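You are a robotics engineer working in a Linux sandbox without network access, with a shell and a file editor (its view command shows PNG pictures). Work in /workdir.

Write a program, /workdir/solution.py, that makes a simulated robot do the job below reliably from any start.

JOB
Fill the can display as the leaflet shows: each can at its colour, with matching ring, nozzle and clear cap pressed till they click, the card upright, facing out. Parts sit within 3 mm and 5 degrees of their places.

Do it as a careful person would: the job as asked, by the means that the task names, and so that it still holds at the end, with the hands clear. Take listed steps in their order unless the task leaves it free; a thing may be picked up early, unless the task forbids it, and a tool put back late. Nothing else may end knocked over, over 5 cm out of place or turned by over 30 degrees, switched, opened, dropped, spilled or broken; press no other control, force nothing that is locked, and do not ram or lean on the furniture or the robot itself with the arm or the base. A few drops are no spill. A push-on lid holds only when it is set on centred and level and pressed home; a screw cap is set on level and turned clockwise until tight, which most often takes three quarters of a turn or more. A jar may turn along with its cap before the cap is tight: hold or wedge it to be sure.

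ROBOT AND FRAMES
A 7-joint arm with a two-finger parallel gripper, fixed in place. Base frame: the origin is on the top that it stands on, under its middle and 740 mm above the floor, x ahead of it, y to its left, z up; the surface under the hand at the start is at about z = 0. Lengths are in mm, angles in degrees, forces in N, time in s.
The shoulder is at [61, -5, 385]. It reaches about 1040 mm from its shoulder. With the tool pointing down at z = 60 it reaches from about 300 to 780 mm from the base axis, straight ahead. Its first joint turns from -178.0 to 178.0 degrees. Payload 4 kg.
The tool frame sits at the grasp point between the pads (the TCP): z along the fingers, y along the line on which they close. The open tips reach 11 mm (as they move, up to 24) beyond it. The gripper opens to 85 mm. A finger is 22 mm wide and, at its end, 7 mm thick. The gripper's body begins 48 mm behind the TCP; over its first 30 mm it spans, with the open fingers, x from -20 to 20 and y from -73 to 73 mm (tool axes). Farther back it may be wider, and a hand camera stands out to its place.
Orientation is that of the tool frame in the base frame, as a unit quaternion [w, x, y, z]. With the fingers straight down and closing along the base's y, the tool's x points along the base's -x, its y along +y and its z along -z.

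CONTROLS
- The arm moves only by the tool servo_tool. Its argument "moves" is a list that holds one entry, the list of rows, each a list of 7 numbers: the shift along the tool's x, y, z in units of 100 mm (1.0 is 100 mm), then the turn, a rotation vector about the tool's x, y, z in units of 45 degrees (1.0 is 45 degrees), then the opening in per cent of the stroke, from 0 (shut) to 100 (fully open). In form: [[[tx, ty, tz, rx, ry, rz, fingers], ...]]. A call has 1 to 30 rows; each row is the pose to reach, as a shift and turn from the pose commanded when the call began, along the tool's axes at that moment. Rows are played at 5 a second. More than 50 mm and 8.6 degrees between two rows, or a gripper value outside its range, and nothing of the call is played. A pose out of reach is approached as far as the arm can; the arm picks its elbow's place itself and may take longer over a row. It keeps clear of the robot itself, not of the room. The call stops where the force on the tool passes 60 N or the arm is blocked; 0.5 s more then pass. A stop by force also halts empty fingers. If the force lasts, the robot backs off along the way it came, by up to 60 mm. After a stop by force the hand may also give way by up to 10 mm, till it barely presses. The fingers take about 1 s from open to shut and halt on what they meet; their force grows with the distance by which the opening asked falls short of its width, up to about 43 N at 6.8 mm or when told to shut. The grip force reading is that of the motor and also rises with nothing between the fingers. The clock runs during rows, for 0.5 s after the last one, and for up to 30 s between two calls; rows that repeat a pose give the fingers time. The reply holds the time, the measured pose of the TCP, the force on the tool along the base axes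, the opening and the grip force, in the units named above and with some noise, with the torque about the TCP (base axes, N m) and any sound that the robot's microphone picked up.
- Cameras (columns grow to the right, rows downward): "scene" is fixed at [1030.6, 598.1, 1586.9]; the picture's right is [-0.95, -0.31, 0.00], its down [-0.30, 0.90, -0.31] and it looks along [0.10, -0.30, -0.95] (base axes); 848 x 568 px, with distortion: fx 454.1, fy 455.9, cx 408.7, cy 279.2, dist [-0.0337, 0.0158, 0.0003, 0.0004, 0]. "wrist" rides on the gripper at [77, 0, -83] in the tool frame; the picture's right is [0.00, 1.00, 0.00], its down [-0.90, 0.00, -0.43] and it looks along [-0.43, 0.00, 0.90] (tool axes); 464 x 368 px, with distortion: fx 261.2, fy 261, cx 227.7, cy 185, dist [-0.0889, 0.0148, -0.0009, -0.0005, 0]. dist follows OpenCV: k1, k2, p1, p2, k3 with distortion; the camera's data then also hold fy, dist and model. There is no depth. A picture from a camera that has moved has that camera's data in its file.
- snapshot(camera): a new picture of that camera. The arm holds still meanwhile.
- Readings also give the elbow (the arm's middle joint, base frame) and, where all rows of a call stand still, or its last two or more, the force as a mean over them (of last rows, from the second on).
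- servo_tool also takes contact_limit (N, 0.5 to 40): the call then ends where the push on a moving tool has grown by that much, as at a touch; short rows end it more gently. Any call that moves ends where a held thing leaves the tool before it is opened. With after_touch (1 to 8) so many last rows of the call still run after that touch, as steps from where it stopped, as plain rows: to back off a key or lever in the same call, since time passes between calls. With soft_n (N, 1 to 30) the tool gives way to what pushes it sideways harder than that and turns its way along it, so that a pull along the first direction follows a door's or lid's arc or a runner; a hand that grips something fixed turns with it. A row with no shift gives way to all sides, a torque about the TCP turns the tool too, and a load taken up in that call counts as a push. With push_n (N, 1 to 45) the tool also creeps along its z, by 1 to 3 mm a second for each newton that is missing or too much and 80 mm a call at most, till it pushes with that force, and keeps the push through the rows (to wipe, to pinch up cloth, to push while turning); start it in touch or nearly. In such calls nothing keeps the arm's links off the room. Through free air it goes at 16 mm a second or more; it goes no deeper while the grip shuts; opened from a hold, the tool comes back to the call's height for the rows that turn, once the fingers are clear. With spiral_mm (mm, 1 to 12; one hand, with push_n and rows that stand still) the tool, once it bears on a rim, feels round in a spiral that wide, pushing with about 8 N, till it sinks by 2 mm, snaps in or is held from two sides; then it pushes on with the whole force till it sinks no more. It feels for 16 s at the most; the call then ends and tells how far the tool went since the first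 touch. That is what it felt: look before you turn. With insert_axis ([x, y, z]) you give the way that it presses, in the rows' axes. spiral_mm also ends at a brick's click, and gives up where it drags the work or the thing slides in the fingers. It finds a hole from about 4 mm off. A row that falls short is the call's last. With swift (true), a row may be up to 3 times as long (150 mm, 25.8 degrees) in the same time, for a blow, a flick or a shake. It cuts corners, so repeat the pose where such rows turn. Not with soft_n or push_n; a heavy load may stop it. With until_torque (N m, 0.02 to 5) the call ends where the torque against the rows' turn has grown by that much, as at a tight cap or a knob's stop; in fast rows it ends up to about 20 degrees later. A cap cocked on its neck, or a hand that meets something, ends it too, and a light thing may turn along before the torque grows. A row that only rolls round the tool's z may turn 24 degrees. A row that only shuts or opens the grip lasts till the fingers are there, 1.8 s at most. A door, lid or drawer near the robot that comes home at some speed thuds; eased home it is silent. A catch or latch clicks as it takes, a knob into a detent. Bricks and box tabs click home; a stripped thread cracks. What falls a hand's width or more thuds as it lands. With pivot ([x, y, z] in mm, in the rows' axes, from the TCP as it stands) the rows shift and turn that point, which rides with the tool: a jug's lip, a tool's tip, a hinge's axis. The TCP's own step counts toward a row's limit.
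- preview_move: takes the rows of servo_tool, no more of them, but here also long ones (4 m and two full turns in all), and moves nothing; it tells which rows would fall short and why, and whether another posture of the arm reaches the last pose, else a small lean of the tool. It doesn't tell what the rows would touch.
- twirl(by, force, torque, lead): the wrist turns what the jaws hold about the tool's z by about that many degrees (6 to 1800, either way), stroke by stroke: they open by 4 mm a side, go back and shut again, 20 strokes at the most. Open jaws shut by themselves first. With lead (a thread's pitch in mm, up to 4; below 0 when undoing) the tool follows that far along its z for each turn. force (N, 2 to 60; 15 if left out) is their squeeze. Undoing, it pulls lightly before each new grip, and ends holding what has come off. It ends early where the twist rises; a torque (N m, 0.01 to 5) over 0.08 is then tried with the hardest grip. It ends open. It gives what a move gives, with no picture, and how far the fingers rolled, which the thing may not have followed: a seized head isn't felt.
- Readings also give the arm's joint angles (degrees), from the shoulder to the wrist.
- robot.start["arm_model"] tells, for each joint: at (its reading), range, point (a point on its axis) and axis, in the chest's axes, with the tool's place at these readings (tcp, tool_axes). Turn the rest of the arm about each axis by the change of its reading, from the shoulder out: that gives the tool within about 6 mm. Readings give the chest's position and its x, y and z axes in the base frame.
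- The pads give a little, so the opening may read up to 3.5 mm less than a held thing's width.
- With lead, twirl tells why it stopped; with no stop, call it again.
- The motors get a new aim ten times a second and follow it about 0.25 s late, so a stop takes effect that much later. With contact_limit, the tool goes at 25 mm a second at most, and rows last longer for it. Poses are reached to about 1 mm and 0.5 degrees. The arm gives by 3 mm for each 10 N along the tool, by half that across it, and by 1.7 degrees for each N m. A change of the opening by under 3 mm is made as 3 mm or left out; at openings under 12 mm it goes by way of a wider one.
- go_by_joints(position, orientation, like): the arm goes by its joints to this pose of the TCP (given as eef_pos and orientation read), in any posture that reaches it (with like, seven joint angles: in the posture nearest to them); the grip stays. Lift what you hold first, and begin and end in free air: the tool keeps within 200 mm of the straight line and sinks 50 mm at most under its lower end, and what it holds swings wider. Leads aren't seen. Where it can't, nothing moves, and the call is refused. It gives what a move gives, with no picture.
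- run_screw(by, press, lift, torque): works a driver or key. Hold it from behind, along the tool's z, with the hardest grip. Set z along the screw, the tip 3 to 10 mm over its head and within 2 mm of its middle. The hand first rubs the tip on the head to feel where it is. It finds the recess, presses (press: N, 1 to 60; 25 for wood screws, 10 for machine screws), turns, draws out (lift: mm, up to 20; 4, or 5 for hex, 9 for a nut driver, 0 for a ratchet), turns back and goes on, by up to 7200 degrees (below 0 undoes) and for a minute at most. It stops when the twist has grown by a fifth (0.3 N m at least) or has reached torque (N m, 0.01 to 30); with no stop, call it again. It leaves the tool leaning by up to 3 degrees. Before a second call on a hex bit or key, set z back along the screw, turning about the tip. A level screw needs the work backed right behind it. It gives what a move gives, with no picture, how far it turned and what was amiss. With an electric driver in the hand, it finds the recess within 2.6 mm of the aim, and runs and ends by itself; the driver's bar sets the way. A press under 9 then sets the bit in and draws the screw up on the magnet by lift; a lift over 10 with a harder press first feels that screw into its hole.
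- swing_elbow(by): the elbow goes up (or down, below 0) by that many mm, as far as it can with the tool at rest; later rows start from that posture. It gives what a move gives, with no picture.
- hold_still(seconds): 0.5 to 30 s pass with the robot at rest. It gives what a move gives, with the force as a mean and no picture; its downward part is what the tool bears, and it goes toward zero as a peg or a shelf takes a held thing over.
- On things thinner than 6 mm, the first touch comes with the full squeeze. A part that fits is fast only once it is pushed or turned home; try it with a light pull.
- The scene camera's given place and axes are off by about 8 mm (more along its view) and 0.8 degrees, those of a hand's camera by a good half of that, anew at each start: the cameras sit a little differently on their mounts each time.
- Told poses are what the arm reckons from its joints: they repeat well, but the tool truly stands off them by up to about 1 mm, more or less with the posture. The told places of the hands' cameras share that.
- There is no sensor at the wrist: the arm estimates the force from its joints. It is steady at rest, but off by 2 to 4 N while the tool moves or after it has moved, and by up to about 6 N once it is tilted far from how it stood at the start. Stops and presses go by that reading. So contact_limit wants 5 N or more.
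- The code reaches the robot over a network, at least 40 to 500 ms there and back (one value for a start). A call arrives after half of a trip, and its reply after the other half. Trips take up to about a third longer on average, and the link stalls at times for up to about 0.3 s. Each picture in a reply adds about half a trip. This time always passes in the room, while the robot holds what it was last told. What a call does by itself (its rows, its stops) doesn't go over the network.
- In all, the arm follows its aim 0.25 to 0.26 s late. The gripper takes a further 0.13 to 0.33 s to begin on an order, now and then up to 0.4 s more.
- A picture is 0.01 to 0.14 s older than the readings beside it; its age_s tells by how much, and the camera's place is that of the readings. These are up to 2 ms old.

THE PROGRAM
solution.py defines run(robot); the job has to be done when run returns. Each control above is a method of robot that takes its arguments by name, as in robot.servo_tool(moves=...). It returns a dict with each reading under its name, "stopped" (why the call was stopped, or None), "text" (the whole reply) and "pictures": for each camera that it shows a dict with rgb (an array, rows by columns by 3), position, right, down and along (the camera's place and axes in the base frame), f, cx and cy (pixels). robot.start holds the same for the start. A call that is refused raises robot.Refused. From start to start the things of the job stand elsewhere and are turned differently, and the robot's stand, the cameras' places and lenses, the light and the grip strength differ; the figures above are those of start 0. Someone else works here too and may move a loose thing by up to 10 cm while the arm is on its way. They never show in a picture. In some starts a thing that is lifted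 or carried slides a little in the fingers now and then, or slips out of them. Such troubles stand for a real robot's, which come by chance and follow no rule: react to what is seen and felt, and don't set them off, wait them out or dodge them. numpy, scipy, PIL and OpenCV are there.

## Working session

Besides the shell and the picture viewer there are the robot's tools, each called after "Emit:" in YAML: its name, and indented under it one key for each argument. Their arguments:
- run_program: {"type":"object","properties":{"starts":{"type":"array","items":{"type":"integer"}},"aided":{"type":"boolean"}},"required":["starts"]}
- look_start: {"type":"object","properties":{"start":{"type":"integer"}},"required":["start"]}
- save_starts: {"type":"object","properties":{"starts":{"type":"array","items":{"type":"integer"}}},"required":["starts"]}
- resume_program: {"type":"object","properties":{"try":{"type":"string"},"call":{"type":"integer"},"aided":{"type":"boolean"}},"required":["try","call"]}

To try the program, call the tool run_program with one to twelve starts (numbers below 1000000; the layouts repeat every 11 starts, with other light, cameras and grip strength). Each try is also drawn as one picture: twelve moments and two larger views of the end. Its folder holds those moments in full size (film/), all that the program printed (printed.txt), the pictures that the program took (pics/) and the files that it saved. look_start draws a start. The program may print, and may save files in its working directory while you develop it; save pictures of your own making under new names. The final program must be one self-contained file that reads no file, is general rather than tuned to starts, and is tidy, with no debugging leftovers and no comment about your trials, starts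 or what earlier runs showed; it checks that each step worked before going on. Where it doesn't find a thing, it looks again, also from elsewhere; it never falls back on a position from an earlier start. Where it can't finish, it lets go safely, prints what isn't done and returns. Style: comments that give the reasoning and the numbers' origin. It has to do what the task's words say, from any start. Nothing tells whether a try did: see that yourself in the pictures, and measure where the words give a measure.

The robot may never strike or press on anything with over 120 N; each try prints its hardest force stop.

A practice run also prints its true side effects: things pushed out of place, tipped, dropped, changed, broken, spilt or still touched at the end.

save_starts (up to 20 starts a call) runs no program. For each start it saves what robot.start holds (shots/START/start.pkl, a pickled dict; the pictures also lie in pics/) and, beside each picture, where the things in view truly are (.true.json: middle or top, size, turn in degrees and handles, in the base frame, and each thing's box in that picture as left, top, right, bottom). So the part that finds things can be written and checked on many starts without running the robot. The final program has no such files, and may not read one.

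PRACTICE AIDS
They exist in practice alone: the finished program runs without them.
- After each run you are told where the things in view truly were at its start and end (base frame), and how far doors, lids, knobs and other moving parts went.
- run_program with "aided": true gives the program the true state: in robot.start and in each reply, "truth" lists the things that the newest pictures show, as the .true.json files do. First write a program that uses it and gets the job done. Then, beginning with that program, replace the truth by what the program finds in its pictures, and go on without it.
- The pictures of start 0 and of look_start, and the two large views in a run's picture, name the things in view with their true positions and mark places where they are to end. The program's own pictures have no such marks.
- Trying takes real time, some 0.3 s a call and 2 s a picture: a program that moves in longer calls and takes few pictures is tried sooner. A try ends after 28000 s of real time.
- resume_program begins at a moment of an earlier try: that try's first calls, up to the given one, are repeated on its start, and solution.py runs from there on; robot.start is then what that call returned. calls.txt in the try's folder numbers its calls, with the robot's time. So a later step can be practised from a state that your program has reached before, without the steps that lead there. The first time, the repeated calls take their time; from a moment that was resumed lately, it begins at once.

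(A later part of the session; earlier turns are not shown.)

View /workdir/runs/042_start116/film.png

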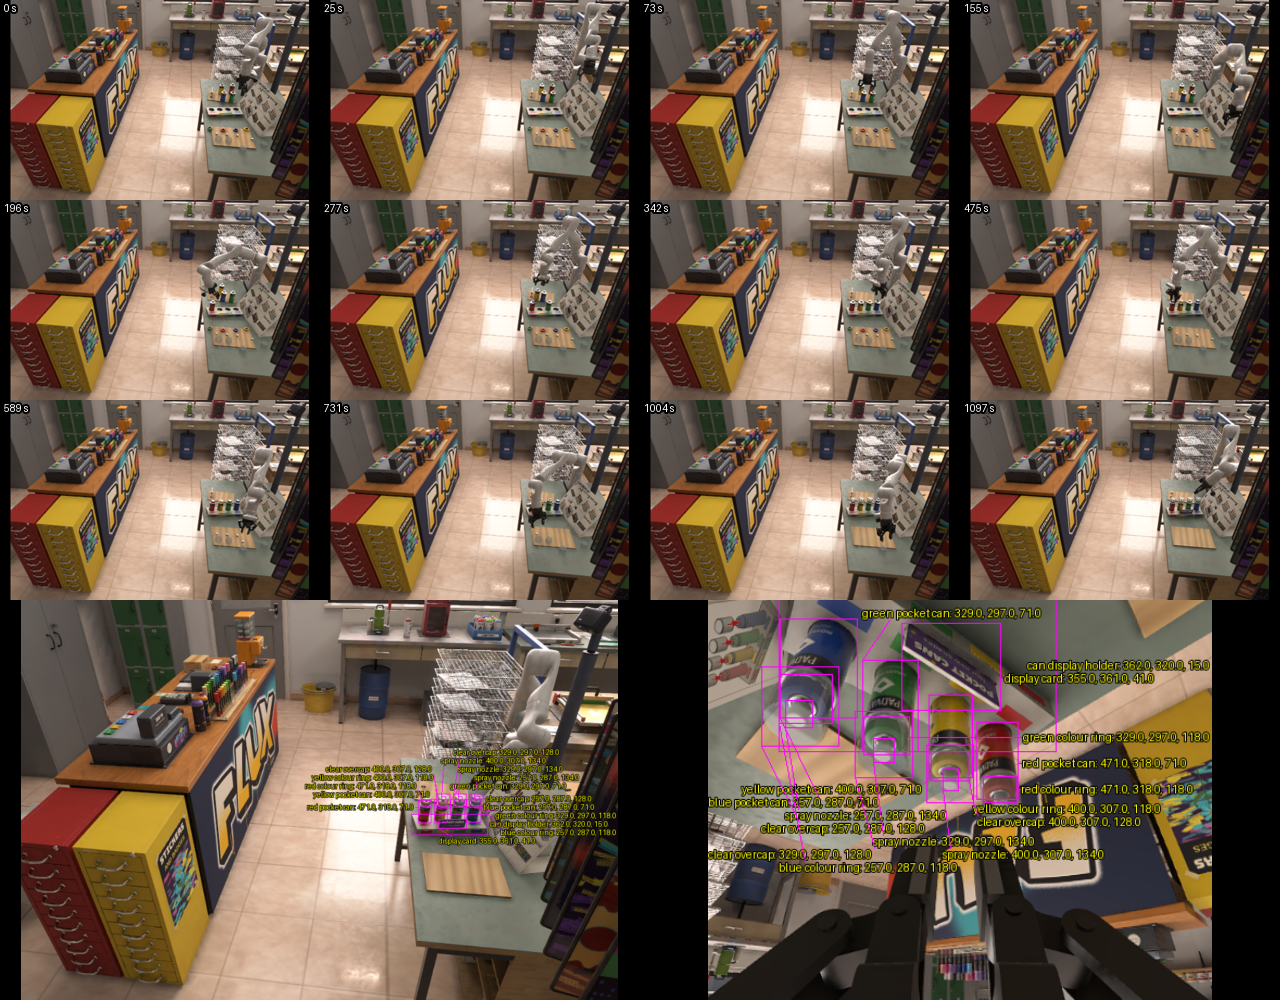

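```bash
cd /workdir; cmp solution.py my/sol.py && echo clean build; grep -n -E "^(import|from) " solution.py; grep -n "print(" solution.py; grep -n -i -E "#.*(start [0-9]|earlier run|debug|trial)" solution.py; cat runs/042_start*/printed.txt
```

```text
clean build
7:import copy
8:import itertools
10:import cv2
11:import numpy as np
12:from numpy.linalg import inv, norm
13:from scipy.spatial.transform import Rotation
2230:                print(f'{trouble}; trying again')
2265:            print(f'{failure}: {trouble}.')
2267:    print('Not done: ' + ', '.join(left) + '.' if left else 'The display is filled.')
the yellow can slipped out of the fingers; trying again
the nozzle is no longer where it was; trying again
the cap slipped out of the fingers; trying again
The display is filled.
the cap is no longer where it was; trying again
The display is filled.
The display is filled.
```

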